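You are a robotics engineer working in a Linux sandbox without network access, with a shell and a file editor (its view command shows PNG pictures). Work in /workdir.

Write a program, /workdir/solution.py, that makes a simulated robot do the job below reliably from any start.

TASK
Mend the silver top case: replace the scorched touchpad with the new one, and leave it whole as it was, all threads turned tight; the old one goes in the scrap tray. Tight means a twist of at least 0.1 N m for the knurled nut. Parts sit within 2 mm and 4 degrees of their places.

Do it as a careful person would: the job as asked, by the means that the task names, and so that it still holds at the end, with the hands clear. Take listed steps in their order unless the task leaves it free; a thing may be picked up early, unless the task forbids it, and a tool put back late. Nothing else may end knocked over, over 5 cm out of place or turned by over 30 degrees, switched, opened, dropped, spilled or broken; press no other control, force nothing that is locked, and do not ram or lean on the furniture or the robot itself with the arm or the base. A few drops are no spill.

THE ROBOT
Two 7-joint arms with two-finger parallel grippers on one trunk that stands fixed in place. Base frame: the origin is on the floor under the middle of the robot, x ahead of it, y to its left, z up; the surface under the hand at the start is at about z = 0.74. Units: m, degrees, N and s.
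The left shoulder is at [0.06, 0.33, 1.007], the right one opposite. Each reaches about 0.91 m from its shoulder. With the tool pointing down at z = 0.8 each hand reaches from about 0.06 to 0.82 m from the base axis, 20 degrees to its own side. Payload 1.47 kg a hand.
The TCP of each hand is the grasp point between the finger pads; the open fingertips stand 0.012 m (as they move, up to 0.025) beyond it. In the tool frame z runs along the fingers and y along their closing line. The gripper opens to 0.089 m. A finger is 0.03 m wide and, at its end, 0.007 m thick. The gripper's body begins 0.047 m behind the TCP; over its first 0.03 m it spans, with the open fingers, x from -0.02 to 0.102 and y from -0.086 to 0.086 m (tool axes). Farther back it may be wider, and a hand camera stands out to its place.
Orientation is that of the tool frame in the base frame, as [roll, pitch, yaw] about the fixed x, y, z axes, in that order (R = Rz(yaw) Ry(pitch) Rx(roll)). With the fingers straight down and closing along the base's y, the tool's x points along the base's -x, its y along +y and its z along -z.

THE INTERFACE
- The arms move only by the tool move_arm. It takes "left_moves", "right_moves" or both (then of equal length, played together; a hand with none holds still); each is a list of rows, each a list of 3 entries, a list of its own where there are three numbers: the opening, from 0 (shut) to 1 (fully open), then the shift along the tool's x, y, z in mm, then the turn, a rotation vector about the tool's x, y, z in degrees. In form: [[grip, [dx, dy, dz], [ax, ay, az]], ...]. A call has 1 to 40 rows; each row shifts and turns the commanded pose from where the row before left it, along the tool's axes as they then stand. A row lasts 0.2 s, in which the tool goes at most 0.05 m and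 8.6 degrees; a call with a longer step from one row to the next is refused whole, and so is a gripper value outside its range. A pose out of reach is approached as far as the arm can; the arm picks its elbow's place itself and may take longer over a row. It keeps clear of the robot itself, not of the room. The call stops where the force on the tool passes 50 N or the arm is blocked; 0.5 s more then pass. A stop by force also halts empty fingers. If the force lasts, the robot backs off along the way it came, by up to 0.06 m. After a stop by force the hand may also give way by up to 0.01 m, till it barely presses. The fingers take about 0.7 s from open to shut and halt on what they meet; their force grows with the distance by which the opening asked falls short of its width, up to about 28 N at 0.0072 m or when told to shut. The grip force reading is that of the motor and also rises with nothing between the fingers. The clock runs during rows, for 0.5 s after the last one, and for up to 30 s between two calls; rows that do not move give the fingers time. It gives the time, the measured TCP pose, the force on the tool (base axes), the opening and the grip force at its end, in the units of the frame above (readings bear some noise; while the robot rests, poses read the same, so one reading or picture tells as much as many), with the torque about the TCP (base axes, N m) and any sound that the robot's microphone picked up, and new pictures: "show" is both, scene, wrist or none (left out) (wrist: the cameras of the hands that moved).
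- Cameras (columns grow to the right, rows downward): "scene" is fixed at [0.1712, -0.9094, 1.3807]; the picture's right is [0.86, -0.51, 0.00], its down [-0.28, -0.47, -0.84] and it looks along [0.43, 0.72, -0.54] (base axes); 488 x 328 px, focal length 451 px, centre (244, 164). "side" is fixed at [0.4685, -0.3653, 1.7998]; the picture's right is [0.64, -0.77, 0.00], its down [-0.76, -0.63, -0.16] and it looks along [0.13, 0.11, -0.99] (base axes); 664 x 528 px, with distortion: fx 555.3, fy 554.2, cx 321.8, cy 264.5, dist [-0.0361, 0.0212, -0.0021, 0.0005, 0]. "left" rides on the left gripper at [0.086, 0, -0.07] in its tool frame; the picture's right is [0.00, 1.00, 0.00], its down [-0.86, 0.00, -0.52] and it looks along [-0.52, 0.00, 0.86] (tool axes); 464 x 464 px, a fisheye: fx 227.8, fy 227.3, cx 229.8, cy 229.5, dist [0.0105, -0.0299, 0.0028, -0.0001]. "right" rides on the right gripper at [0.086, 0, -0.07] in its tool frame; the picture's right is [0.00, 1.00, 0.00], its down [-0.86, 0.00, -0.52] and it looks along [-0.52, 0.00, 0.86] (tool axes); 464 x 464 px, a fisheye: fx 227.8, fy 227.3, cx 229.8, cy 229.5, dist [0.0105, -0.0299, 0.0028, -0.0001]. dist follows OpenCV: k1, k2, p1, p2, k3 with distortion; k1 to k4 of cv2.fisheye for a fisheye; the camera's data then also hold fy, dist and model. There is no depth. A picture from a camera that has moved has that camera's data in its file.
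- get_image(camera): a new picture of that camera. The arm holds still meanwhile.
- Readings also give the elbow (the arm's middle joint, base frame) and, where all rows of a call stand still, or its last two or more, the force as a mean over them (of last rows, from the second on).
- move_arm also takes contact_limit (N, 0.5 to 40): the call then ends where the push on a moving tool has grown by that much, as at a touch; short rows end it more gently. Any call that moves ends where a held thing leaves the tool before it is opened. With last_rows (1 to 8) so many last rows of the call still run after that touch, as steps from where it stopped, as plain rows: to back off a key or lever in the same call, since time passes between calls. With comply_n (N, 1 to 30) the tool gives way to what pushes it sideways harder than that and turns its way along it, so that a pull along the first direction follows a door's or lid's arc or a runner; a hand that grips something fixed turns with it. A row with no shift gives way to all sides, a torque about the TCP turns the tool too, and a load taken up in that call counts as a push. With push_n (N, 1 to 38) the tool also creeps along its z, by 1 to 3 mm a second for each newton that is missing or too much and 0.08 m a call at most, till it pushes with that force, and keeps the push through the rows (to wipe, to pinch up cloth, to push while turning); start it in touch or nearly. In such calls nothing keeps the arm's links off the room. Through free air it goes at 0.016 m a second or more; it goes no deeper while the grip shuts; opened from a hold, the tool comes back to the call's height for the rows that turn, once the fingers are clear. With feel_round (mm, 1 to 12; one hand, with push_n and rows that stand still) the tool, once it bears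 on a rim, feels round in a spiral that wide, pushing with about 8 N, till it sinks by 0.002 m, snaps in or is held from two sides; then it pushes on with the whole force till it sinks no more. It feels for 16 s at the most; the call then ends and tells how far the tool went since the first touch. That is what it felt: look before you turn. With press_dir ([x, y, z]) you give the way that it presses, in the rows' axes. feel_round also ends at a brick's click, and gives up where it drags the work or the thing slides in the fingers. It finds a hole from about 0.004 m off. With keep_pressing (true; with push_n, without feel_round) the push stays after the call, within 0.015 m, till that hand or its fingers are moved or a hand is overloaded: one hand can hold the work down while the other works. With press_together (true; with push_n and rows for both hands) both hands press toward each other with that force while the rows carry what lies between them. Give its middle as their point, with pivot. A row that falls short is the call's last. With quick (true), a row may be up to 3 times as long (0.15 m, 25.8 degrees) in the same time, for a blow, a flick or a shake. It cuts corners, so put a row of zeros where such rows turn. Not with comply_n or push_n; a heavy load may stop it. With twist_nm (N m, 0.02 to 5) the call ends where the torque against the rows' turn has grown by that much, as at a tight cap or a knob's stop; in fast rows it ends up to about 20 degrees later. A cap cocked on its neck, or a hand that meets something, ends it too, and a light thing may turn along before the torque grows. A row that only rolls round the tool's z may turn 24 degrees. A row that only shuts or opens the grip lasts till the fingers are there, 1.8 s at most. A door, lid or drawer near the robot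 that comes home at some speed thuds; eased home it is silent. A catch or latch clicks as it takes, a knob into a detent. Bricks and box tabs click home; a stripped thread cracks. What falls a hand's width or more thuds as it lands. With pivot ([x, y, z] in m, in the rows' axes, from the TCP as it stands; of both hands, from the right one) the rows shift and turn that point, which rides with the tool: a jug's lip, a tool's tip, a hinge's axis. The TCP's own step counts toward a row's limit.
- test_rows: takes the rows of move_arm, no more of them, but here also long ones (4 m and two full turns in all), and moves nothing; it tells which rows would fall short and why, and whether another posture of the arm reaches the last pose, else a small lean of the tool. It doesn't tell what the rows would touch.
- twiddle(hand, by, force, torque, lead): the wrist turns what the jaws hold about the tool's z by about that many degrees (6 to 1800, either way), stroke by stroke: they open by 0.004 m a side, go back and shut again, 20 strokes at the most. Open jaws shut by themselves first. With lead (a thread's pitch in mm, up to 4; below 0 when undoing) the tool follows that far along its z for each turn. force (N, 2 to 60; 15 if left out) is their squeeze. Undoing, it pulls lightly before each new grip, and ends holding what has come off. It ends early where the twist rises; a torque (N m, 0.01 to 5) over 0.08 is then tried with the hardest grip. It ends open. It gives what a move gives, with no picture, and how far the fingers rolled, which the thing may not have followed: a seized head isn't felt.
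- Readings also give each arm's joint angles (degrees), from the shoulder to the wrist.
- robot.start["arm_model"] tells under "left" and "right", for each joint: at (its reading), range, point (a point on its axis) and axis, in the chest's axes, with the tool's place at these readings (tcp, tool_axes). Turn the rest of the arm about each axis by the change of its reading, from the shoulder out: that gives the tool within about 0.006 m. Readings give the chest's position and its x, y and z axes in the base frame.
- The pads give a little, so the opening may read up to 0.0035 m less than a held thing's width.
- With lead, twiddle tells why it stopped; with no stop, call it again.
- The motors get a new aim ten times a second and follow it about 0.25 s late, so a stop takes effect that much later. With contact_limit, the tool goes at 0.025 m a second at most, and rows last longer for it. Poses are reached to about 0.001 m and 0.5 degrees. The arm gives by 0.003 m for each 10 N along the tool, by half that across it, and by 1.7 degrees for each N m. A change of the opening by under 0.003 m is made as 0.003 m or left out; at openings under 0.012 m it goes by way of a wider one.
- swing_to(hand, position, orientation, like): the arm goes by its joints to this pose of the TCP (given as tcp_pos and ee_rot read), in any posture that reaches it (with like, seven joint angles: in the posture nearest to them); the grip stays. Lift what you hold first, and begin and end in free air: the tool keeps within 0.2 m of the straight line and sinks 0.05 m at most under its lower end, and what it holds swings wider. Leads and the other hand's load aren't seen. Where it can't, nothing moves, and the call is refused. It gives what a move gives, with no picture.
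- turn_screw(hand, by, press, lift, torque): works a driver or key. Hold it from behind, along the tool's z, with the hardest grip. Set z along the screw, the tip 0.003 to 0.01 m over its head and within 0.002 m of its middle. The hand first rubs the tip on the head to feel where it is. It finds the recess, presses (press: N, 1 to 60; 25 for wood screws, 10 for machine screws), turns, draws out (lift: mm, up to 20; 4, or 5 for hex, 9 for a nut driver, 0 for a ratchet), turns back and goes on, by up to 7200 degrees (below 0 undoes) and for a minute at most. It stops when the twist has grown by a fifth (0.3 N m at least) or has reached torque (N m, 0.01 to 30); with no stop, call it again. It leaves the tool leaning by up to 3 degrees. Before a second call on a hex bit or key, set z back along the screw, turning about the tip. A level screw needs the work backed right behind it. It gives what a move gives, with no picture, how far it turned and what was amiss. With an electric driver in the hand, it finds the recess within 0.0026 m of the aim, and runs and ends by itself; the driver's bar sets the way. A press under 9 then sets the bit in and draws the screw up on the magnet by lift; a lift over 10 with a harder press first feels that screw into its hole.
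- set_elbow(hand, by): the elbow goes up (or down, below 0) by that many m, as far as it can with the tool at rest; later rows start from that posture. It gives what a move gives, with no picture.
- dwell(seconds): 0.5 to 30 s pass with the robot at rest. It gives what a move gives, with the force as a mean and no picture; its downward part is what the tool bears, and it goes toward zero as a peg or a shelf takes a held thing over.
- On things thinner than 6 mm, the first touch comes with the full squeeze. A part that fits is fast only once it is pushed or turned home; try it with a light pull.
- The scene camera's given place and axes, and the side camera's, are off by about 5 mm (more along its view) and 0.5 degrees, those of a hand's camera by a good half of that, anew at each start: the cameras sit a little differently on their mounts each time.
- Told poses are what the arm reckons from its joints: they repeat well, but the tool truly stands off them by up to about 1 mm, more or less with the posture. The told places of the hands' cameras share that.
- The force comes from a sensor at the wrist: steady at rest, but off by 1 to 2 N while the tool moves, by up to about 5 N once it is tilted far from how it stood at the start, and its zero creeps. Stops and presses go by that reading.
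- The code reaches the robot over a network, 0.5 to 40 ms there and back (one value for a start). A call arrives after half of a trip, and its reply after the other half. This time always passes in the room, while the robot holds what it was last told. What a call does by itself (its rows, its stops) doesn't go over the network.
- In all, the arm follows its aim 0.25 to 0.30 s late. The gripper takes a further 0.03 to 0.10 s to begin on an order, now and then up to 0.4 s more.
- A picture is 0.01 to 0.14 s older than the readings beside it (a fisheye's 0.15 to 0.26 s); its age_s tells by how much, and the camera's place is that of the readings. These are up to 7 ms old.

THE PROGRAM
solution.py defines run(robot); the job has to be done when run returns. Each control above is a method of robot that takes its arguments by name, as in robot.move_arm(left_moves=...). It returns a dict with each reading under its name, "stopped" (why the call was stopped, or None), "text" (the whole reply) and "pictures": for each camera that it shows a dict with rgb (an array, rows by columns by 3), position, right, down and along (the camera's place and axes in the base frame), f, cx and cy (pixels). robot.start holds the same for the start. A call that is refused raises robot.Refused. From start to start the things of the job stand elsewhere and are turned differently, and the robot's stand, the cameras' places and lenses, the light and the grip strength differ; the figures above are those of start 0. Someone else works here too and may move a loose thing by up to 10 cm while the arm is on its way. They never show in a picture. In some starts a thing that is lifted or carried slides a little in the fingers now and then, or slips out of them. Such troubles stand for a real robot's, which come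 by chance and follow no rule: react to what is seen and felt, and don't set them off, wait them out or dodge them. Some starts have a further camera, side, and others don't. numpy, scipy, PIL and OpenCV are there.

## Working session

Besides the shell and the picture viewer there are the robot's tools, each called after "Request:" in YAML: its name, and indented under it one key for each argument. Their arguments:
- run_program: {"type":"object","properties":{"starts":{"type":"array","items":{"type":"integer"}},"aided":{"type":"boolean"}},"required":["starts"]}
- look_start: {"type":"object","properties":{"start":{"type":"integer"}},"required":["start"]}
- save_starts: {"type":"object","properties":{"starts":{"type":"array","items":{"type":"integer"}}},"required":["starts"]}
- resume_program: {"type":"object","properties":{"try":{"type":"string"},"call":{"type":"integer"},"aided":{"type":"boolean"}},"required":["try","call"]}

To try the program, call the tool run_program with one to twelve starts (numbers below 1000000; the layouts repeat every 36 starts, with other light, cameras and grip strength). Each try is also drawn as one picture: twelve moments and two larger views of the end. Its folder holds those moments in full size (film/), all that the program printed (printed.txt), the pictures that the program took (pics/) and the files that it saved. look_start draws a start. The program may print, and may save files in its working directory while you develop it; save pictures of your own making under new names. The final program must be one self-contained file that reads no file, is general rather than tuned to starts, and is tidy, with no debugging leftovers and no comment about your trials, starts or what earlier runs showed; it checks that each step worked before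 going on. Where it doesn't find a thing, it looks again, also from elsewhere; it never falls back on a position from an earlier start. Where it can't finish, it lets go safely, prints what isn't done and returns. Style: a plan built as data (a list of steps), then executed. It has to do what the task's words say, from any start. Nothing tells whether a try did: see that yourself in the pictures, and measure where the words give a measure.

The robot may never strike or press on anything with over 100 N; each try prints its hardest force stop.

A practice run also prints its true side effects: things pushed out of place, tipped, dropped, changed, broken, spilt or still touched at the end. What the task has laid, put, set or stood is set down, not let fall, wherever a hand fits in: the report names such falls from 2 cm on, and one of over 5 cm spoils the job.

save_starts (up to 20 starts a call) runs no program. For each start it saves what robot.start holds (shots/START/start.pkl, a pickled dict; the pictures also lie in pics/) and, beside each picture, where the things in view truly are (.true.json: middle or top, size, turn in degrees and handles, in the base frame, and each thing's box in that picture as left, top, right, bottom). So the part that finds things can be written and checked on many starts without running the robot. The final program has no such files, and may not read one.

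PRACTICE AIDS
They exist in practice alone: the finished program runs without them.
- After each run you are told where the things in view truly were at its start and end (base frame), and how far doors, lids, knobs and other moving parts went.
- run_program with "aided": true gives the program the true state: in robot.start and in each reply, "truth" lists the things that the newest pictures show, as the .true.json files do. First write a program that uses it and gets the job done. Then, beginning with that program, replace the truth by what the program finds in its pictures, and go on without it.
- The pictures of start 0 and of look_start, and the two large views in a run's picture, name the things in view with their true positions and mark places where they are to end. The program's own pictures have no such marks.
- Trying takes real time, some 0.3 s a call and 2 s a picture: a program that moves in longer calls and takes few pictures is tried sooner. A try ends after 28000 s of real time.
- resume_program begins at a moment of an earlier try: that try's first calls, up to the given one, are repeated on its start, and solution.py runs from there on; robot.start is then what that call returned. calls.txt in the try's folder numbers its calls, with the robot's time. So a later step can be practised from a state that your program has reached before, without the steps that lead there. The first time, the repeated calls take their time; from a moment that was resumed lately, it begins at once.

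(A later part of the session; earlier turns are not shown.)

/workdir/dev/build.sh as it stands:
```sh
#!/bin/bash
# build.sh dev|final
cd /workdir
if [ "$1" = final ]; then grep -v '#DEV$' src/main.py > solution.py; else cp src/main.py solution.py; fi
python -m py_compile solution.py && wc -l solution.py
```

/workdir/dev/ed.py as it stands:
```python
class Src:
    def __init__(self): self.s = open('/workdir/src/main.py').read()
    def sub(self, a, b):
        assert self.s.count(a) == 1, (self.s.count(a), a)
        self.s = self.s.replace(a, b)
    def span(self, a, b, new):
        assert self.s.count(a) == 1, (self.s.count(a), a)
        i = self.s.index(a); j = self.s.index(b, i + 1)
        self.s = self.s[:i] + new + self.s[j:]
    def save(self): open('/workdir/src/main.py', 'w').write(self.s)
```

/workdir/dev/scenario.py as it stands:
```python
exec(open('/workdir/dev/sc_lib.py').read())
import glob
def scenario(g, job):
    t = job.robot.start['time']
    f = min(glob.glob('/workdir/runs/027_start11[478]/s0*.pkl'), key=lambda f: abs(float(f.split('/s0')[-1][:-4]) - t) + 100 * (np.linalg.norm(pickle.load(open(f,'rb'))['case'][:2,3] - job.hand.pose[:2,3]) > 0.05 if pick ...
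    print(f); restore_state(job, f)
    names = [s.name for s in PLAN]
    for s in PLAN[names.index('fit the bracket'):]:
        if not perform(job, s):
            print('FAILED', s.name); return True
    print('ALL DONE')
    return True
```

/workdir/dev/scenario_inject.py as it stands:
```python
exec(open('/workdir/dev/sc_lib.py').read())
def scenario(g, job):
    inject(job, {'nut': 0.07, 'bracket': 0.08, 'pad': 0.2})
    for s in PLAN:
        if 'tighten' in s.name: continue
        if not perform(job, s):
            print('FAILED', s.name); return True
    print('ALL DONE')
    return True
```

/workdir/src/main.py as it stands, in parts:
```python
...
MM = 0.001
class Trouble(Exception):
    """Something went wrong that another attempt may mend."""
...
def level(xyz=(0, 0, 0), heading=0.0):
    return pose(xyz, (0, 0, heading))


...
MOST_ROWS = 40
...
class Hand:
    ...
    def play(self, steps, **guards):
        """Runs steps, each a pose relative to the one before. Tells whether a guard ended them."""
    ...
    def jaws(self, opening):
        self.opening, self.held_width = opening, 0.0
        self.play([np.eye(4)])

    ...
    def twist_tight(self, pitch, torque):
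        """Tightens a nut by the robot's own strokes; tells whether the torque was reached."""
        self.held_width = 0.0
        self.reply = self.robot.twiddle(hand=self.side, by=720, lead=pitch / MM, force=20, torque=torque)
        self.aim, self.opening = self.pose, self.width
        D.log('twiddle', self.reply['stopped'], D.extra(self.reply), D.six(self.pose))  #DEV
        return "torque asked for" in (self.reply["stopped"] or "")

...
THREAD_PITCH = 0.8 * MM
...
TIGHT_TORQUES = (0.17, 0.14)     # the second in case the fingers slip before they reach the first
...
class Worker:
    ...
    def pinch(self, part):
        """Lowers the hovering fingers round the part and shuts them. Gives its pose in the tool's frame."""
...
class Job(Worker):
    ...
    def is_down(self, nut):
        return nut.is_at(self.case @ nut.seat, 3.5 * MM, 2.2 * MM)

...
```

```bash
cd /workdir; for r in 021_start4 022_start103 023_start4 024_start103; do echo == $r; grep -i "twist\|torque\|break" runs/$r/log.txt | tr -s ' ' | cut -c1-220 | head -24; done; cat dev/scenario_019.py | head -40
```

```text
== 021_start4
== 022_start103
== 023_start4
== 024_start103
 744.5 mv 40 {'twist_nm': 0.04} F [-0.7 -0.7 0.5] T [0.08, -0.11, -0.02] w 0.0175 z 0.7806 j7 -111.5 stopped in row 20 (right hand): the torque grew by the amount asked; the commanded pose is now the measured one
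 744.5 guard 0.04 -111.5 [0.08, -0.11, -0.02] [(143.0, 0.753), (88.0, 0.753)] stopped in row 20 (right hand): the torque grew by the amount asked; the command
 746.1 mv 40 {'twist_nm': 0.07} F [-0.6 -0.4 0.3] T [0.1, -0.08, -0.05] w 0.0175 z 0.7805 j7 -106.7 stopped in row 4 (right hand): the torque grew by the amount asked; the commanded pose is now the measured one
 746.1 guard 0.07 -106.7 [0.1, -0.08, -0.05] [(138.0, 0.753), (88.0, 0.753)] stopped in row 4 (right hand): the torque grew by the amount asked; the commande
 747.8 mv 40 {'twist_nm': 0.1} F [-1.1 -0.2 0.8] T [0.01, -0.09, -0.06] w 0.0175 z 0.7805 j7 -102.0 stopped in row 4 (right hand): the torque grew by the amount asked; the commanded pose is now the measured one
 747.8 guard 0.1 -102.0 [0.01, -0.09, -0.06] [(133.0, 0.753), (88.0, 0.753)] stopped in row 4 (right hand): the torque grew by the amount asked; the commande
 750.6 mv 40 {'twist_nm': 0.13} F [-1.6 -0.4 1.1] T [0.06, -0.16, -0.08] w 0.0175 z 0.7805 j7 -94.0 stopped in row 6 (right hand): the torque grew by the amount asked; the commanded pose is now the measured one
 750.6 guard 0.13 -94.0 [0.06, -0.16, -0.08] [(126.0, 0.753), (88.0, 0.753)] stopped in row 6 (right hand): the torque grew by the amount asked; the commande
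 752.2 mv 40 {'twist_nm': 0.17} F [-1.3 -0.2 1.2] T [0.03, -0.12, -0.11] w 0.0171 z 0.7805 j7 -89.3 stopped in row 4 (right hand): the torque grew by the amount asked; the commanded pose is now the measured one
 752.2 guard 0.17 -89.3 [0.03, -0.12, -0.11] [(122.0, 0.753), (88.0, 0.753)] stopped in row 4 (right hand): the torque grew by the amount asked; the commande
 776.3 TW 150 0.04 [(122.0, 0.753), (115.0, 0.753)] fingers rolled: 20.0 | strokes: 2 | stopped: the twist at the wrist rose to the torque asked for
 787.1 TW 150 0.07 [(122.0, 0.753), (111.0, 0.753)] fingers rolled: 1.0 | strokes: 2 | stopped: the twist at the wrist rose to the torque asked for
 798.0 TW 150 0.1 [(122.0, 0.753), (106.0, 0.753)] fingers rolled: 1.0 | strokes: 2 | stopped: the twist at the wrist rose to the torque asked for
 809.5 TW 150 0.13 [(122.0, 0.753), (95.0, 0.753)] fingers rolled: 10.0 | strokes: 2 | stopped: the twist at the wrist rose to the torque asked for
 821.1 TW 150 0.17 [(122.0, 0.753), (91.0, 0.753)] fingers rolled: 1.0 | strokes: 2 | stopped: the twist at the wrist rose to the torque asked for
 832.8 TW 150 0.21 [(122.0, 0.753), (87.0, 0.753)] fingers rolled: 1.0 | strokes: 2 | stopped: the twist at the wrist rose to the torque asked for
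exec(open('/workdir/dev/sc_lib.py').read())
def scenario(g, job):
    restore_state(job, '/workdir/runs/017_start4/s0451.8.pkl')
    P = job.parts; h = job.hand; R = job.robot
    nut = P['right nut']
    g['ATTEMPTS'] = 4
    ok = perform(job, step('start the right nut on its stud'))
    D.log('RESULT', ok, tr(job, 'nut')[-1:])
    if not ok: return True
    g['ATTEMPTS'] = 2
    ok = perform(job, step('tighten the right nut'))
    D.log('RESULT', ok, tr(job, 'nut')[-1:])
    if not ok: return True
    job.pinch(nut)
    def feel(tag):
        h.reply = R.dwell(seconds=0.5)
        D.log(tag, 'j7', h.wrist, 'T', h.read('ft_torque'), tr(job, 'nut')[-1][2:4], D.extra(h.reply))
    feel('rest')
    for a in [1]*6 + [2]*5 + [-2]*3 + [-4]*6:
        h.roll(a); feel('roll %d' % a)
    return True
```

```bash
cd /workdir/dev; export PYTHONPATH=$PYTHONPATH:/workdir/dev; cat > /tmp/e.py <<'E'
from ed import Src
S=Src()
S.sub('''TIGHT_TORQUES = (0.17, 0.14)     # the second in case the fingers slip before they reach the first
''','''TIGHT_TORQUE, PROOF_TORQUE = 0.17, 0.13     # both above the 0.1 N m asked for
''')
S.sub('''TIGHT_TORQUES[0] / 2''','''TIGHT_TORQUE / 2''')
S.sub('''    def picture(self):''','''    def meets_twist(self, torque):
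        """Turns on slowly; tells whether the held nut resists with that torque."""
        return self.play([level(heading=1)] * MOST_ROWS, twist_nm=torque) and "torque" in self.reply["stopped"]

    def picture(self):''')
S.sub('''> 2.5 * MM:
            raise Trouble(f"the fingers shut''','''> 2.8 * MM:
            raise Trouble(f"the fingers shut''')
S.sub('''    tight: bool = False
''','''    resisted: bool = False
''')
S.sub('''        return nut.tight and self.is_down(nut)
''','''        """Tries a nut that is down with a fresh grip."""
        if not (nut.run_down and self.is_down(nut)):
            return False
        self.pinch(nut)
        tight, nut.resisted = self.hand.meets_twist(PROOF_TORQUE), False
        self.hand.jaws(nut.width + 8 * MM)
        return tight
''')
S.sub('''        jammed, nut.tight = nut.tight, False
''','''        jammed, nut.resisted = nut.resisted, False
''')
S.sub('''        nut.tight = any(self.hand.twist_tight(THREAD_PITCH, torque) for torque in TIGHT_TORQUES)
''','''        nut.resisted = self.hand.twist_tight(THREAD_PITCH, TIGHT_TORQUE)
''')
S.save()
E
python /tmp/e.py; ./build.sh dev; mv scenario.py scenario_resume_bracket.py; grep -n "tight" ../src/main.py
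```

```text
1170 solution.py
215:        """Turns about the tool's axis; a positive angle tightens a nut."""
230:    def twist_tight(self, pitch, torque):
999:    def is_tight(self, nut):
1004:        tight, nut.resisted = self.hand.meets_twist(PROOF_TORQUE), False
1006:        return tight
1090:    def tighten(self, nut):
1102:        nut.resisted = self.hand.twist_tight(THREAD_PITCH, TIGHT_TORQUE)
1142:    Step("tighten the right nut", Job.tighten, "right nut", Job.is_tight),
1143:    Step("tighten the left nut", Job.tighten, "left nut", Job.is_tight),
1170:    print("Done: the new touchpad is fitted, both nuts are tight and the scorched touchpad is in the scrap tray.")
```

Request:
run_program:
  starts: [121,122,123,124,125,126]
  aided: true

```text
start 121: the program ran to its end; ended at 684 s after 474 calls; force stops 0; side effects: none; picture: runs/030_start121/film.png
truly, at the start (base frame, m): new touchpad middle [0.433, -0.517, 0.751], turned -74.0 degrees; touchpad bracket middle [0.554, -0.3, 0.756], turned -90.0 degrees; knurled nut middle [0.554, -0.23, 0.758], turned -90.0 degrees; knurled nut middle [0.554, -0.37, 0.758], turned -90.0 degrees; scorched touchpad middle [0.57, -0.3, 0.753], turned -90.0 degrees; scrap tray top [0.69, 0.01, 0.744], turned -90.0 degrees; pink foam rest middle [0.485, -0.571, 0.745], turned -120.0 degrees; scrap tray middle [0.69, 0.01, 0.752], turned -90.0 degrees
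truly, at the end (base frame, m): new touchpad middle [0.571, -0.3, 0.753], turned -90.0 degrees; touchpad bracket middle [0.555, -0.3, 0.756], turned -91.0 degrees; knurled nut middle [0.555, -0.23, 0.758], turned 114.0 degrees; knurled nut middle [0.555, -0.37, 0.758], turned 134.0 degrees; scorched touchpad middle [0.688, 0.009, 0.75], turned -89.0 degrees; scrap tray top [0.69, 0.01, 0.744], turned -90.0 degrees; silver top case middle [0.641, -0.3, 0.752], turned -90.0 degrees; scrap tray middle [0.69, 0.01, 0.752], turned -90.0 degrees; touchpad leaflet middle [0.907, -0.29, 0.873], turned -87.0 degrees; pink foam rest middle [0.485, -0.571, 0.745], turned -120.0 degrees
Done: the new touchpad is fitted, both nuts are tight and the scorched touchpad is in the scrap tray.

start 122: the program ran to its end; ended at 702 s after 468 calls; force stops 0; side effects: none; picture: runs/030_start122/film.png
truly, at the start (base frame, m): new touchpad middle [0.474, -0.651, 0.751], turned 32.0 degrees; touchpad bracket middle [0.504, -0.35, 0.756], turned -90.0 degrees; knurled nut middle [0.504, -0.28, 0.758], turned -90.0 degrees; knurled nut middle [0.504, -0.42, 0.758], turned -90.0 degrees; scorched touchpad middle [0.52, -0.35, 0.753], turned -90.0 degrees; scrap tray top [0.64, -0.04, 0.744], turned -90.0 degrees; pink foam rest middle [0.391, -0.627, 0.745], turned -67.0 degrees; scrap tray middle [0.64, -0.04, 0.752], turned -90.0 degrees; silver top case middle [0.59, -0.35, 0.752], turned -90.0 degrees
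truly, at the end (base frame, m): new touchpad middle [0.521, -0.351, 0.753], turned -90.0 degrees; touchpad bracket middle [0.504, -0.35, 0.756], turned -90.0 degrees; knurled nut middle [0.505, -0.281, 0.758], turned 124.0 degrees; knurled nut middle [0.505, -0.421, 0.758], turned -160.0 degrees; scorched touchpad middle [0.64, -0.038, 0.75], turned -89.0 degrees; scrap tray top [0.64, -0.04, 0.744], turned -90.0 degrees; silver top case middle [0.591, -0.351, 0.752], turned -90.0 degrees; scrap tray middle [0.64, -0.04, 0.752], turned -90.0 degrees; touchpad leaflet middle [0.863, -0.378, 0.873], turned -91.0 degrees; pink foam rest middle [0.391, -0.627, 0.745], turned -67.0 degrees
Done: the new touchpad is fitted, both nuts are tight and the scorched touchpad is in the scrap tray.

start 123: the program ran to its end; ended at 709 s after 485 calls; force stops 0; side effects: none; picture: runs/030_start123/film.png
truly, at the start (base frame, m): new touchpad middle [0.43, -0.476, 0.746], turned -44.0 degrees; touchpad bracket middle [0.604, -0.3, 0.756], turned -90.0 degrees; knurled nut middle [0.604, -0.23, 0.758], turned -90.0 degrees; knurled nut middle [0.604, -0.37, 0.758], turned -90.0 degrees; scorched touchpad middle [0.62, -0.3, 0.753], turned -90.0 degrees; scrap tray top [0.74, 0.01, 0.744], turned -90.0 degrees; pink foam rest middle [0.615, -0.575, 0.745], turned -90.0 degrees; scrap tray middle [0.74, 0.01, 0.752], turned -90.0 degrees; silver top case middle [0.69, -0.3, 0.752], turned -90.0 degrees
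truly, at the end (base frame, m): new touchpad middle [0.619, -0.299, 0.753], turned -90.0 degrees; touchpad bracket middle [0.603, -0.299, 0.756], turned -90.0 degrees; knurled nut middle [0.604, -0.23, 0.758], turned 110.0 degrees; knurled nut middle [0.604, -0.37, 0.758], turned 78.0 degrees; scorched touchpad middle [0.742, 0.013, 0.75], turned -90.0 degrees; scrap tray top [0.74, 0.01, 0.744], turned -90.0 degrees; silver top case middle [0.69, -0.3, 0.752], turned -90.0 degrees; scrap tray middle [0.74, 0.01, 0.752], turned -90.0 degrees; touchpad leaflet middle [0.95, -0.289, 0.873], turned -96.0 degrees; pink foam rest middle [0.615, -0.575, 0.745], turned -90.0 degrees
Done: the new touchpad is fitted, both nuts are tight and the scorched touchpad is in the scrap tray.

start 124: the program ran to its end; ended at 737 s after 493 calls; force stops 0; side effects: none; picture: runs/030_start124/film.png
truly, at the start (base frame, m): new touchpad middle [0.471, -0.467, 0.746], turned 37.0 degrees; touchpad bracket middle [0.604, -0.35, 0.756], turned -90.0 degrees; knurled nut middle [0.604, -0.28, 0.758], turned -90.0 degrees; knurled nut middle [0.604, -0.42, 0.758], turned -90.0 degrees; scorched touchpad middle [0.62, -0.35, 0.753], turned -90.0 degrees; scrap tray top [0.74, -0.04, 0.744], turned -90.0 degrees; pink foam rest middle [0.615, -0.625, 0.745], turned -90.0 degrees; scrap tray middle [0.74, -0.04, 0.752], turned -90.0 degrees
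truly, at the end (base frame, m): new touchpad middle [0.62, -0.35, 0.753], turned -90.0 degrees; touchpad bracket middle [0.604, -0.35, 0.756], turned -90.0 degrees; knurled nut middle [0.604, -0.281, 0.758], turned 70.0 degrees; knurled nut middle [0.604, -0.421, 0.758], turned 88.0 degrees; scorched touchpad middle [0.738, -0.037, 0.75], turned -90.0 degrees; scrap tray top [0.74, -0.04, 0.744], turned -90.0 degrees; silver top case middle [0.69, -0.35, 0.752], turned -90.0 degrees; scrap tray middle [0.74, -0.04, 0.752], turned -90.0 degrees; touchpad leaflet middle [0.977, -0.274, 0.873], turned -89.0 degrees; pink foam rest middle [0.615, -0.625, 0.745], turned -90.0 degrees
Done: the new touchpad is fitted, both nuts are tight and the scorched touchpad is in the scrap tray.

start 125: the program ran to its end; ended at 701 s after 472 calls; force stops 0; side effects: none; picture: runs/030_start125/film.png
truly, at the start (base frame, m): new touchpad middle [0.629, -0.693, 0.746], turned -178.0 degrees; touchpad bracket middle [0.504, -0.3, 0.756], turned -90.0 degrees; knurled nut middle [0.504, -0.23, 0.758], turned -90.0 degrees; knurled nut middle [0.504, -0.37, 0.758], turned -90.0 degrees; scorched touchpad middle [0.52, -0.3, 0.753], turned -90.0 degrees; scrap tray top [0.64, 0.01, 0.744], turned -90.0 degrees; pink foam rest middle [0.515, -0.575, 0.745], turned -90.0 degrees; scrap tray middle [0.64, 0.01, 0.752], turned -90.0 degrees
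truly, at the end (base frame, m): new touchpad middle [0.52, -0.3, 0.753], turned -90.0 degrees; touchpad bracket middle [0.504, -0.3, 0.756], turned -90.0 degrees; knurled nut middle [0.504, -0.23, 0.758], turned 169.0 degrees; knurled nut middle [0.504, -0.37, 0.758], turned 145.0 degrees; scorched touchpad middle [0.64, 0.013, 0.75], turned -89.0 degrees; scrap tray top [0.64, 0.01, 0.744], turned -90.0 degrees; silver top case middle [0.59, -0.3, 0.752], turned -90.0 degrees; scrap tray middle [0.64, 0.01, 0.752], turned -90.0 degrees; touchpad leaflet middle [0.829, -0.35, 0.873], turned -90.0 degrees; pink foam rest middle [0.515, -0.575, 0.745], turned -90.0 degrees
Done: the new touchpad is fitted, both nuts are tight and the scorched touchpad is in the scrap tray.

start 126: the program ran to its end; ended at 711 s after 500 calls; force stops 0; side effects: none; picture: runs/030_start126/film.png
truly, at the start (base frame, m): new touchpad middle [0.614, -0.662, 0.751], turned -139.0 degrees; touchpad bracket middle [0.554, -0.3, 0.756], turned -90.0 degrees; knurled nut middle [0.554, -0.23, 0.758], turned -90.0 degrees; knurled nut middle [0.554, -0.37, 0.758], turned -90.0 degrees; scorched touchpad middle [0.57, -0.3, 0.753], turned -90.0 degrees; scrap tray top [0.69, 0.01, 0.744], turned -90.0 degrees; scrap tray middle [0.69, 0.01, 0.752], turned -90.0 degrees; silver top case middle [0.64, -0.3, 0.752], turned -90.0 degrees; pink foam rest middle [0.637, -0.583, 0.745], turned -55.0 degrees
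truly, at the end (base frame, m): new touchpad middle [0.57, -0.3, 0.753], turned -90.0 degrees; touchpad bracket middle [0.554, -0.299, 0.756], turned -90.0 degrees; knurled nut middle [0.554, -0.23, 0.758], turned 115.0 degrees; knurled nut middle [0.554, -0.37, 0.758], turned 90.0 degrees; scorched touchpad middle [0.687, 0.012, 0.75], turned -89.0 degrees; scrap tray top [0.69, 0.01, 0.744], turned -90.0 degrees; silver top case middle [0.64, -0.3, 0.752], turned -90.0 degrees; scrap tray middle [0.69, 0.01, 0.752], turned -90.0 degrees; touchpad leaflet middle [0.905, -0.243, 0.873], turned -91.0 degrees; pink foam rest middle [0.637, -0.583, 0.745], turned -55.0 degrees
Done: the new touchpad is fitted, both nuts are tight and the scorched touchpad is in the scrap tray.
```

```bash
cd /workdir; for r in runs/030*; do echo == $r; grep "twiddle\|twist_nm\|TROUBLE" $r/log.txt | sed 's/the twist at the wrist rose to the//g; s/(right hand)//; s/the commanded pose.*//' | tr -s ' ' | cut -c1-190; done; for r in runs/030*; do grep -A12 "STEP tighten the .* nut 1" $r/log.txt | grep "FOUND\|STEP tighten the left nut 0" | head -3 | cut -c1-10 | tr '\n' ' '; echo; done
```

```text
== runs/030_start121
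 490.2 mv 13 {'twist_nm': 0.085} F [-3.5 -3.3 0.2] T [0.07, -0.09, 0.01] w 0.0176 z 0.784 j7 152.4 
 517.4 mv 13 {'twist_nm': 0.085} F [-4.1 -1.3 0.5] T [0.08, -0.07, -0.01] w 0.0176 z 0.7824 j7 155.1 
 558.6 twiddle torque asked for fingers rolled: 373.0 | strokes: 5 | stopped: torque asked for [553.40 -370.10 781.20 172.83 -50.05 -0.19]
 572.1 mv 40 {'twist_nm': 0.13} F [-0.4 0.2 0.3] T [-0.04, -0.02, -0.09] w 0.0172 z 0.7807 j7 -93.6 stopped in row 3 : the torque grew by the amount asked; 
 667.0 twiddle torque asked for fingers rolled: 384.0 | strokes: 5 | stopped: torque asked for [554.30 -230.10 780.50 -176.19 35.85 -0.06]
 680.4 mv 40 {'twist_nm': 0.13} F [-0.1 0.2 0.1] T [0.03, 0.08, -0.08] w 0.018 z 0.7805 j7 -74.3 stopped in row 3 : the torque grew by the amount asked; 
== runs/030_start122
 562.2 twiddle torque asked for fingers rolled: 358.0 | strokes: 4 | stopped: torque asked for [503.70 -419.20 781.20 -0.31 179.90 -0.47]
 580.8 mv 40 {'twist_nm': 0.13} F [-0.6 -0.9 0.4] T [0.16, -0.11, -0.07] w 0.0177 z 0.7819 j7 -103.7 stopped in row 3 : the torque grew by the amount asked; 
 682.4 twiddle torque asked for fingers rolled: 393.0 | strokes: 5 | stopped: torque asked for [503.80 -279.30 779.20 -167.97 64.65 0.50]
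 698.6 mv 40 {'twist_nm': 0.13} F [ 0.1 -1.1 0.1] T [0.2, -0.09, -0.05] w 0.0177 z 0.7807 j7 -76.6 stopped in row 11 : the torque grew by the amount asked; 
== runs/030_start123
 582.2 twiddle torque asked for fingers rolled: 673.0 | strokes: 6 | stopped: torque asked for [603.50 -369.20 779.80 -91.69 154.42 -0.16]
 597.3 mv 40 {'twist_nm': 0.13} F [ 0. -0.1 0.1] T [0.06, 0.01, -0.11] w 0.0176 z 0.7796 j7 -90.0 stopped in row 2 : the torque grew by the amount asked; 
 692.6 twiddle torque asked for fingers rolled: 384.0 | strokes: 5 | stopped: torque asked for [604.60 -230.10 781.20 -175.24 40.94 0.31]
 705.7 mv 40 {'twist_nm': 0.13} F [ 0.7 -0.2 0.2] T [0.07, 0.03, -0.11] w 0.0176 z 0.7807 j7 -73.1 stopped in row 2 : the torque grew by the amount asked; 
== runs/030_start124
 605.2 twiddle torque asked for fingers rolled: 673.0 | strokes: 6 | stopped: torque asked for [603.70 -419.50 779.40 -106.43 144.61 0.90]
 620.4 mv 40 {'twist_nm': 0.13} F [ 0. -0.5 0.4] T [0.1, 0.11, -0.13] w 0.018 z 0.7801 j7 -93.5 stopped in row 3 : the torque grew by the amount asked; 
 719.2 twiddle torque asked for fingers rolled: 383.0 | strokes: 5 | stopped: torque asked for [604.10 -280.40 781.40 171.04 -56.07 -0.50]
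 733.5 mv 40 {'twist_nm': 0.13} F [ 1.1 -0.3 0. ] T [0.12, 0.03, 0.02] w 0.0175 z 0.7806 j7 -75.5 stopped in row 4 : the torque grew by the amount asked; 
== runs/030_start125
 573.5 twiddle torque asked for fingers rolled: 675.0 | strokes: 6 | stopped: torque asked for [503.50 -370.60 779.80 -103.15 147.32 0.75]
 588.6 mv 40 {'twist_nm': 0.13} F [-0.2 0.3 0.7] T [0.01, -0.09, -0.1] w 0.018 z 0.7797 j7 -96.7 stopped in row 2 : the torque grew by the amount asked; 
 685.0 twiddle torque asked for fingers rolled: 392.0 | strokes: 5 | stopped: torque asked for [503.00 -230.10 781.50 175.56 -39.56 -0.49]
 698.2 mv 40 {'twist_nm': 0.13} F [-0.5 0.2 0.5] T [-0.01, -0.1, -0.05] w 0.0175 z 0.7812 j7 -78.9 stopped in row 3 : the torque grew by the amount asked; 
== runs/030_start126
 595.3 twiddle torque asked for fingers rolled: 388.0 | strokes: 6 | stopped: torque asked for [553.70 -369.40 780.80 166.25 -68.86 -0.21]
 609.1 mv 40 {'twist_nm': 0.13} F [0.3 0. 0.6] T [0.06, 0.07, -0.14] w 0.0179 z 0.7799 j7 -92.1 stopped in row 3 : the torque grew by the amount asked; 
 693.8 twiddle torque asked for fingers rolled: 85.0 | strokes: 3 | stopped: torque asked for [554.30 -228.70 782.00 -137.08 116.46 0.24]
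 708.3 mv 40 {'twist_nm': 0.13} F [1. 0. 0.2] T [0.03, 0.06, -0.09] w 0.0179 z 0.7807 j7 -75.3 stopped in row 2 : the torque grew by the amount asked; 
 566.7      573.1 STE  675.0     
 575.5      581.8 STE  690.9     
 592.2      598.3 STE  700.6     
 615.2      621.3 STE  727.5     
 583.6      589.6 STE  693.0     
 603.8      610.0 STE  703.2     
```

View /workdir/runs/030_start122/film.png

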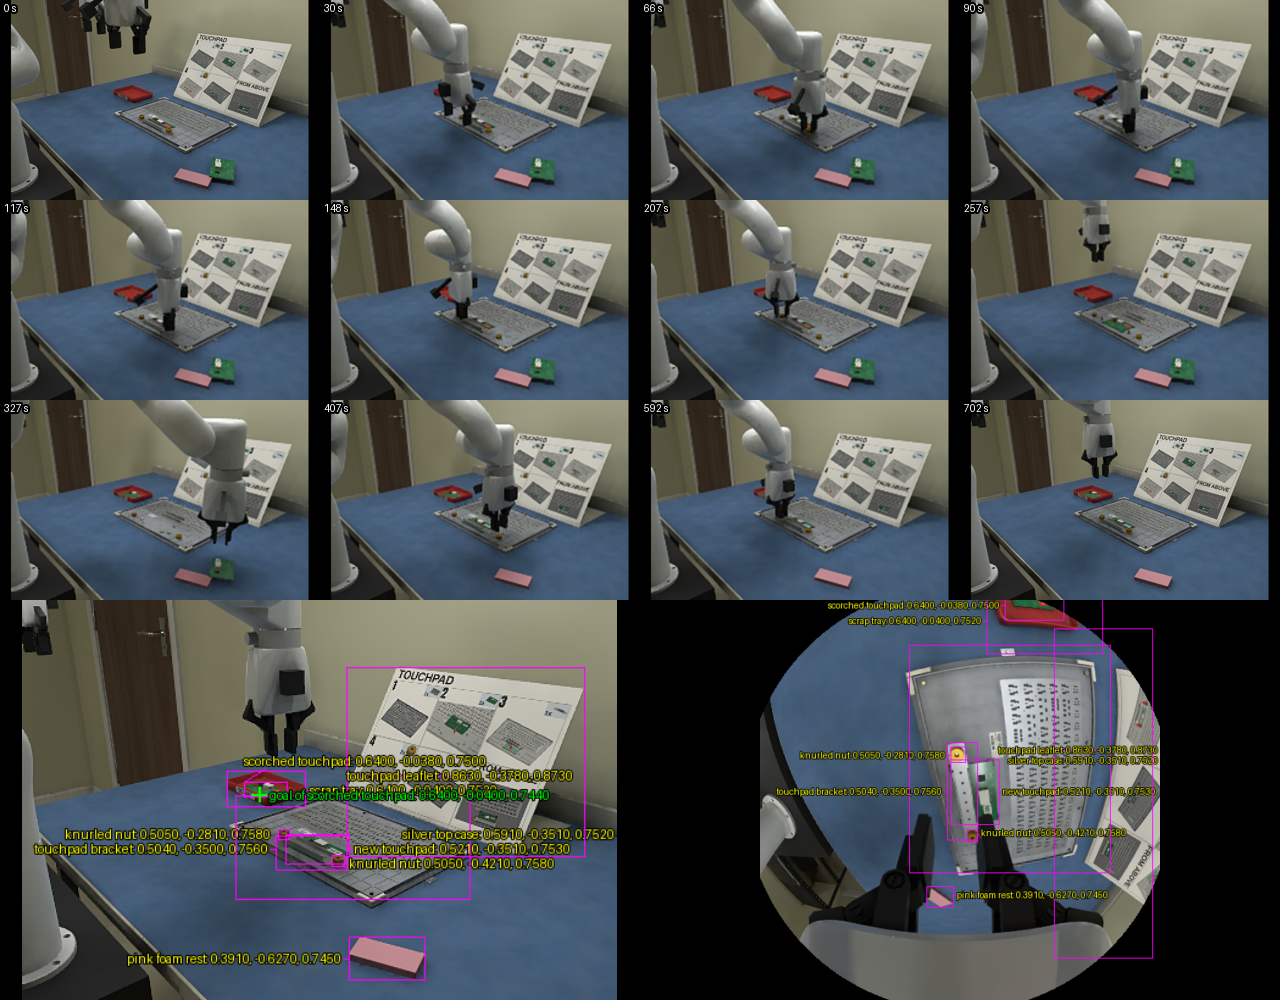

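```bash
cd /workdir; grep -h "roll \|rest j7" runs/02[1-3]*/log.txt runs/019*/log.txt | tr -s ' ' | cut -c1-120 | head -70
```

```text
 733.5 rest j7 -73.8 T [0.04, -0.16, 0.0] [111.0, 88.0] 
 735.3 roll -1 j7 -74.3 T [0.11, -0.11, 0.0] [111.0, 88.0] 
 737.0 roll -1 j7 -75.2 T [0.03, -0.16, 0.03] [111.0, 88.0] 
 738.8 roll -1 j7 -76.0 T [0.05, -0.2, 0.01] [111.0, 88.0] 
 740.6 roll -1 j7 -76.9 T [0.1, -0.12, -0.06] [111.0, 88.0] 
 742.4 roll -1 j7 -77.7 T [0.03, -0.17, -0.03] [111.0, 88.0] 
 744.1 roll -1 j7 -78.7 T [0.06, -0.12, -0.03] [111.0, 88.0] 
 745.9 roll -1 j7 -79.6 T [0.01, -0.05, -0.06] [112.0, 88.0] 
 747.7 roll -1 j7 -80.4 T [0.02, -0.15, -0.03] [112.0, 88.0] 
 750.3 roll -2 j7 -82.0 T [-0.04, -0.1, -0.1] [112.0, 88.0] 
 752.9 roll -2 j7 -83.9 T [-0.02, -0.03, -0.01] [113.0, 88.0] 
 754.6 roll -2 j7 -85.6 T [-0.04, -0.06, -0.05] [114.0, 88.0] 
 756.4 roll -2 j7 -87.6 T [0.04, -0.17, -0.08] [116.0, 88.0] 
 758.2 roll -2 j7 -89.4 T [0.06, -0.13, -0.07] [118.0, 88.0] 
 759.9 roll -2 j7 -91.1 T [-0.01, -0.1, -0.02] [120.0, 88.0] 
 772.1 rest j7 -90.9 T [0.1, -0.16, -0.02] [120.0, 88.0] 
 773.9 roll 1 j7 -90.1 T [0.04, -0.1, 0.08] [120.0, 88.0] 
 775.7 roll 1 j7 -89.3 T [0.07, -0.19, 0.07] [120.0, 88.0] 
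 777.5 roll 1 j7 -88.1 T [0.0, -0.11, 0.06] [120.0, 87.0] 
 779.2 roll 1 j7 -87.3 T [0.05, -0.04, 0.0] [120.0, 87.0] 
 781.0 roll 1 j7 -86.5 T [0.01, -0.08, 0.03] [120.0, 87.0] 
 782.8 roll 1 j7 -85.6 T [0.03, -0.2, 0.03] [120.0, 87.0] 
 784.5 roll 1 j7 -84.5 T [0.05, -0.2, 0.06] [120.0, 87.0] 
 786.3 roll 1 j7 -83.9 T [0.08, -0.14, 0.08] [120.0, 87.0] 
 788.1 roll 2 j7 -81.8 T [0.02, -0.07, 0.0] [120.0, 87.0] 
 789.9 roll 2 j7 -79.9 T [0.05, -0.09, 0.02] [120.0, 87.0] 
 791.6 roll 2 j7 -78.1 T [0.02, -0.07, 0.06] [120.0, 87.0] 
 793.4 roll 2 j7 -76.5 T [0.03, -0.07, 0.04] [120.0, 87.0] 
 795.2 roll 2 j7 -74.7 T [0.04, -0.08, 0.03] [120.0, 87.0] 
 797.0 roll 2 j7 -72.4 T [0.06, -0.17, 0.1] [120.0, 86.0] 
 798.7 roll 2 j7 -70.7 T [0.16, -0.07, 0.04] [120.0, 86.0] 
 800.5 roll 2 j7 -68.8 T [0.08, -0.04, 0.11] [120.0, 86.0] 
 802.3 roll 2 j7 -67.1 T [0.02, -0.12, 0.1] [120.0, 85.0] 
 804.0 roll 2 j7 -65.7 T [0.15, 0.0, 0.13] [120.0, 85.0] 
 805.8 roll 2 j7 -63.8 T [0.13, 0.05, 0.06] [120.0, 85.0] 
 807.7 roll 2 j7 -61.4 T [0.1, -0.13, 0.09] [120.0, 85.0] 
 809.4 roll 2 j7 -59.7 T [0.01, -0.05, 0.06] [120.0, 85.0] 
 811.2 roll 2 j7 -57.9 T [0.09, -0.07, 0.03] [120.0, 84.0] 
```

```bash
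cd /workdir; for r in 021_start4 022_start103 023_start4 024_start103; do echo == $r; cat runs/$r/printed.txt | head -5; wc -l runs/$r/log.txt; done; grep -v "look\|shows\|drift\|is_at" runs/024_start103/log.txt | tr -s ' ' | sed 's/(right hand)//; s/the commanded pose.*//' | cut -c1-170 | head -90
```

```text
== 021_start4
Traceback (most recent call last):
23 runs/021_start4/log.txt
== 022_start103
51 runs/022_start103/log.txt
== 023_start4
210 runs/023_start4/log.txt
== 024_start103
44 runs/024_start103/log.txt
 728.8 FOUND left nut [554.58 -230.03 751.97 -0.00 -0.00 -0.00] in case [1.10 70.17 5.09 -0.00 -0.00 -0.22] [([0.555, -0.231, 0.758], 111.0, 0), ([0.555, -0.371, 0.758], 
 732.5 START [(111.0, 0.753), (88.0, 0.753)]
 733.2 roll -10 -82.1 [0.03, -0.02, -0.18] [(111.0, 0.753), (88.0, 0.753)]
 734.0 roll -10 -91.6 [0.08, -0.12, -0.16] [(120.0, 0.753), (88.0, 0.753)]
 734.8 roll -10 -100.5 [0.0, -0.11, -0.04] [(130.0, 0.753), (88.0, 0.753)]
 735.6 roll -10 -109.6 [0.03, -0.08, -0.05] [(140.0, 0.753), (88.0, 0.753)]
 736.3 roll -10 -118.8 [-0.06, -0.14, -0.03] [(151.0, 0.753), (88.0, 0.753)]
 737.1 roll -10 -127.8 [0.04, -0.08, 0.0] [(161.0, 0.753), (88.0, 0.753)]
 737.9 roll -10 -137.0 [0.01, -0.15, 0.01] [(171.0, 0.753), (88.0, 0.753)]
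 738.7 roll -10 -145.6 [-0.03, -0.14, 0.0] [(-180.0, 0.753), (88.0, 0.753)]
 744.5 mv 40 {'twist_nm': 0.04} F [-0.7 -0.7 0.5] T [0.08, -0.11, -0.02] w 0.0175 z 0.7806 j7 -111.5 stopped in row 20 : the torque grew by the amount asked; 
 744.5 guard 0.04 -111.5 [0.08, -0.11, -0.02] [(143.0, 0.753), (88.0, 0.753)] stopped in row 20 : the torque grew by the amount asked; the command
 746.1 mv 40 {'twist_nm': 0.07} F [-0.6 -0.4 0.3] T [0.1, -0.08, -0.05] w 0.0175 z 0.7805 j7 -106.7 stopped in row 4 : the torque grew by the amount asked; 
 746.1 guard 0.07 -106.7 [0.1, -0.08, -0.05] [(138.0, 0.753), (88.0, 0.753)] stopped in row 4 : the torque grew by the amount asked; the commande
 747.8 mv 40 {'twist_nm': 0.1} F [-1.1 -0.2 0.8] T [0.01, -0.09, -0.06] w 0.0175 z 0.7805 j7 -102.0 stopped in row 4 : the torque grew by the amount asked; 
 747.8 guard 0.1 -102.0 [0.01, -0.09, -0.06] [(133.0, 0.753), (88.0, 0.753)] stopped in row 4 : the torque grew by the amount asked; the commande
 750.6 mv 40 {'twist_nm': 0.13} F [-1.6 -0.4 1.1] T [0.06, -0.16, -0.08] w 0.0175 z 0.7805 j7 -94.0 stopped in row 6 : the torque grew by the amount asked; 
 750.6 guard 0.13 -94.0 [0.06, -0.16, -0.08] [(126.0, 0.753), (88.0, 0.753)] stopped in row 6 : the torque grew by the amount asked; the commande
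 752.2 mv 40 {'twist_nm': 0.17} F [-1.3 -0.2 1.2] T [0.03, -0.12, -0.11] w 0.0171 z 0.7805 j7 -89.3 stopped in row 4 : the torque grew by the amount asked; 
 752.2 guard 0.17 -89.3 [0.03, -0.12, -0.11] [(122.0, 0.753), (88.0, 0.753)] stopped in row 4 : the torque grew by the amount asked; the commande
 759.5 FOUND right nut [554.39 -370.31 751.94 0.00 -0.00 -0.00] in case [0.36 -70.12 5.06 0.00 -0.00 -0.22] [([0.554, -0.231, 0.758], 123.0, 0), ([0.554, -0.371, 0.758], 
 764.4 loosened [(122.0, 0.753), (144.0, 0.753)]
 776.3 TW 150 0.04 [(122.0, 0.753), (115.0, 0.753)] fingers rolled: 20.0 | strokes: 2 | stopped: the twist at the wrist rose to the torque asked for
 787.1 TW 150 0.07 [(122.0, 0.753), (111.0, 0.753)] fingers rolled: 1.0 | strokes: 2 | stopped: the twist at the wrist rose to the torque asked for
 798.0 TW 150 0.1 [(122.0, 0.753), (106.0, 0.753)] fingers rolled: 1.0 | strokes: 2 | stopped: the twist at the wrist rose to the torque asked for
 809.5 TW 150 0.13 [(122.0, 0.753), (95.0, 0.753)] fingers rolled: 10.0 | strokes: 2 | stopped: the twist at the wrist rose to the torque asked for
 821.1 TW 150 0.17 [(122.0, 0.753), (91.0, 0.753)] fingers rolled: 1.0 | strokes: 2 | stopped: the twist at the wrist rose to the torque asked for
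 832.8 TW 150 0.21 [(122.0, 0.753), (87.0, 0.753)] fingers rolled: 1.0 | strokes: 2 | stopped: the twist at the wrist rose to the torque asked for
 851.4 TW 150 0.25 [(122.0, 0.753), (85.0, 0.753)] fingers rolled: 150.0 | strokes: 3
 860.5 TW 150 0.3 [(122.0, 0.753), (84.0, 0.753)] fingers rolled: 150.0 | strokes: 2
 883.8 TW 150 0.4 [(122.0, 0.753), (83.0, 0.753)] fingers rolled: 150.0 | strokes: 3
 906.7 TW 150 0.5 [(122.0, 0.753), (88.0, 0.753)] fingers rolled: 58.0 | strokes: 3 | stopped: it turns too hard, or the strokes slip, at about 0.29 N m
 921.7 TW 150 0.7 [(122.0, 0.753), (85.0, 0.753)] fingers rolled: 150.0 | strokes: 2
```

```bash
cd /workdir; for r in runs/030*; do echo == $r; awk '/STEP tighten the right nut 0/{f=1} f' $r/log.txt | grep "FOUND" | sed 's/\[[-0-9. ]*\] in case \[[-0-9. ]*\]//' | cut -c1-150; done
```

```text
== runs/030_start121
 470.9    FOUND right nut  [([0.555, -0.229, 0.762], -96.0, 0), ([0.555, -0.369, 0.762], -90.0, 0)] lean 0
 566.7    FOUND right nut  [([0.554, -0.23, 0.762], -96.0, 0), ([0.554, -0.37, 0.758], 134.0, 0)] lean 0
 578.9    FOUND left nut  [([0.554, -0.23, 0.762], -96.0, 0), ([0.554, -0.37, 0.758], 134.0, 0)] lean 0
 675.0    FOUND left nut  [([0.555, -0.23, 0.758], 114.0, 0), ([0.555, -0.37, 0.758], 134.0, 0)] lean 0
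== runs/030_start122
 476.2    FOUND right nut  [([0.504, -0.28, 0.762], -89.0, 0), ([0.504, -0.42, 0.762], -27.0, 0)] lean 0
 575.5    FOUND right nut  [([0.504, -0.28, 0.762], -89.0, 0), ([0.504, -0.42, 0.758], -161.0, 0)] lean 0
 587.5    FOUND left nut  [([0.504, -0.28, 0.762], -89.0, 0), ([0.504, -0.42, 0.758], -161.0, 0)] lean 0
 690.9    FOUND left nut  [([0.505, -0.28, 0.758], 124.0, 0), ([0.504, -0.42, 0.758], -161.0, 0)] lean 0
== runs/030_start123
 490.6    FOUND right nut  [([0.604, -0.229, 0.762], -96.0, 0), ([0.604, -0.369, 0.762], -142.0, 0)] lean 0
 592.2    FOUND right nut  [([0.604, -0.229, 0.762], -96.0, 0), ([0.604, -0.369, 0.758], 78.0, 0)] lean 0
 604.1    FOUND left nut  [([0.604, -0.229, 0.762], -96.0, 0), ([0.604, -0.369, 0.758], 78.0, 0)] lean 0
 700.6    FOUND left nut  [([0.604, -0.23, 0.758], 110.0, 0), ([0.604, -0.37, 0.758], 78.0, 0)] lean 0
== runs/030_start124
 510.4    FOUND right nut  [([0.604, -0.281, 0.762], -136.0, 0), ([0.604, -0.421, 0.762], -136.0, 0)] lean 0
 615.2    FOUND right nut  [([0.603, -0.28, 0.762], -136.0, 0), ([0.603, -0.42, 0.758], 88.0, 0)] lean 0
 627.0    FOUND left nut  [([0.604, -0.28, 0.762], -136.0, 0), ([0.604, -0.42, 0.758], 88.0, 0)] lean 0
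 727.5    FOUND left nut  [([0.604, -0.28, 0.758], 70.0, 0), ([0.604, -0.42, 0.758], 88.0, 0)] lean 0
== runs/030_start125
 478.0    FOUND right nut  [([0.504, -0.23, 0.762], -38.0, 0), ([0.504, -0.37, 0.762], -82.0, 0)] lean 0
 583.6    FOUND right nut  [([0.503, -0.23, 0.762], -38.0, 0), ([0.503, -0.37, 0.758], 145.0, 0)] lean 0
 595.4    FOUND left nut  [([0.503, -0.23, 0.762], -38.0, 0), ([0.503, -0.37, 0.758], 145.0, 0)] lean 0
 693.0    FOUND left nut  [([0.504, -0.231, 0.758], 170.0, 0), ([0.504, -0.371, 0.758], 145.0, 0)] lean 0
== runs/030_start126
 498.4    FOUND right nut  [([0.554, -0.229, 0.762], -94.0, 0), ([0.554, -0.369, 0.762], -141.0, 0)] lean 0
 603.8    FOUND right nut  [([0.554, -0.23, 0.762], -94.0, 0), ([0.554, -0.37, 0.758], 90.0, 0)] lean 0
 615.8    FOUND left nut  [([0.554, -0.23, 0.762], -94.0, 0), ([0.554, -0.37, 0.758], 90.0, 0)] lean 0
 703.2    FOUND left nut  [([0.555, -0.23, 0.758], 115.0, 0), ([0.555, -0.37, 0.758], 90.0, 0)] lean 0
```

```bash
cd /workdir/dev; cp scenario_inject.py scenario.py
```

```text
(no output)
```

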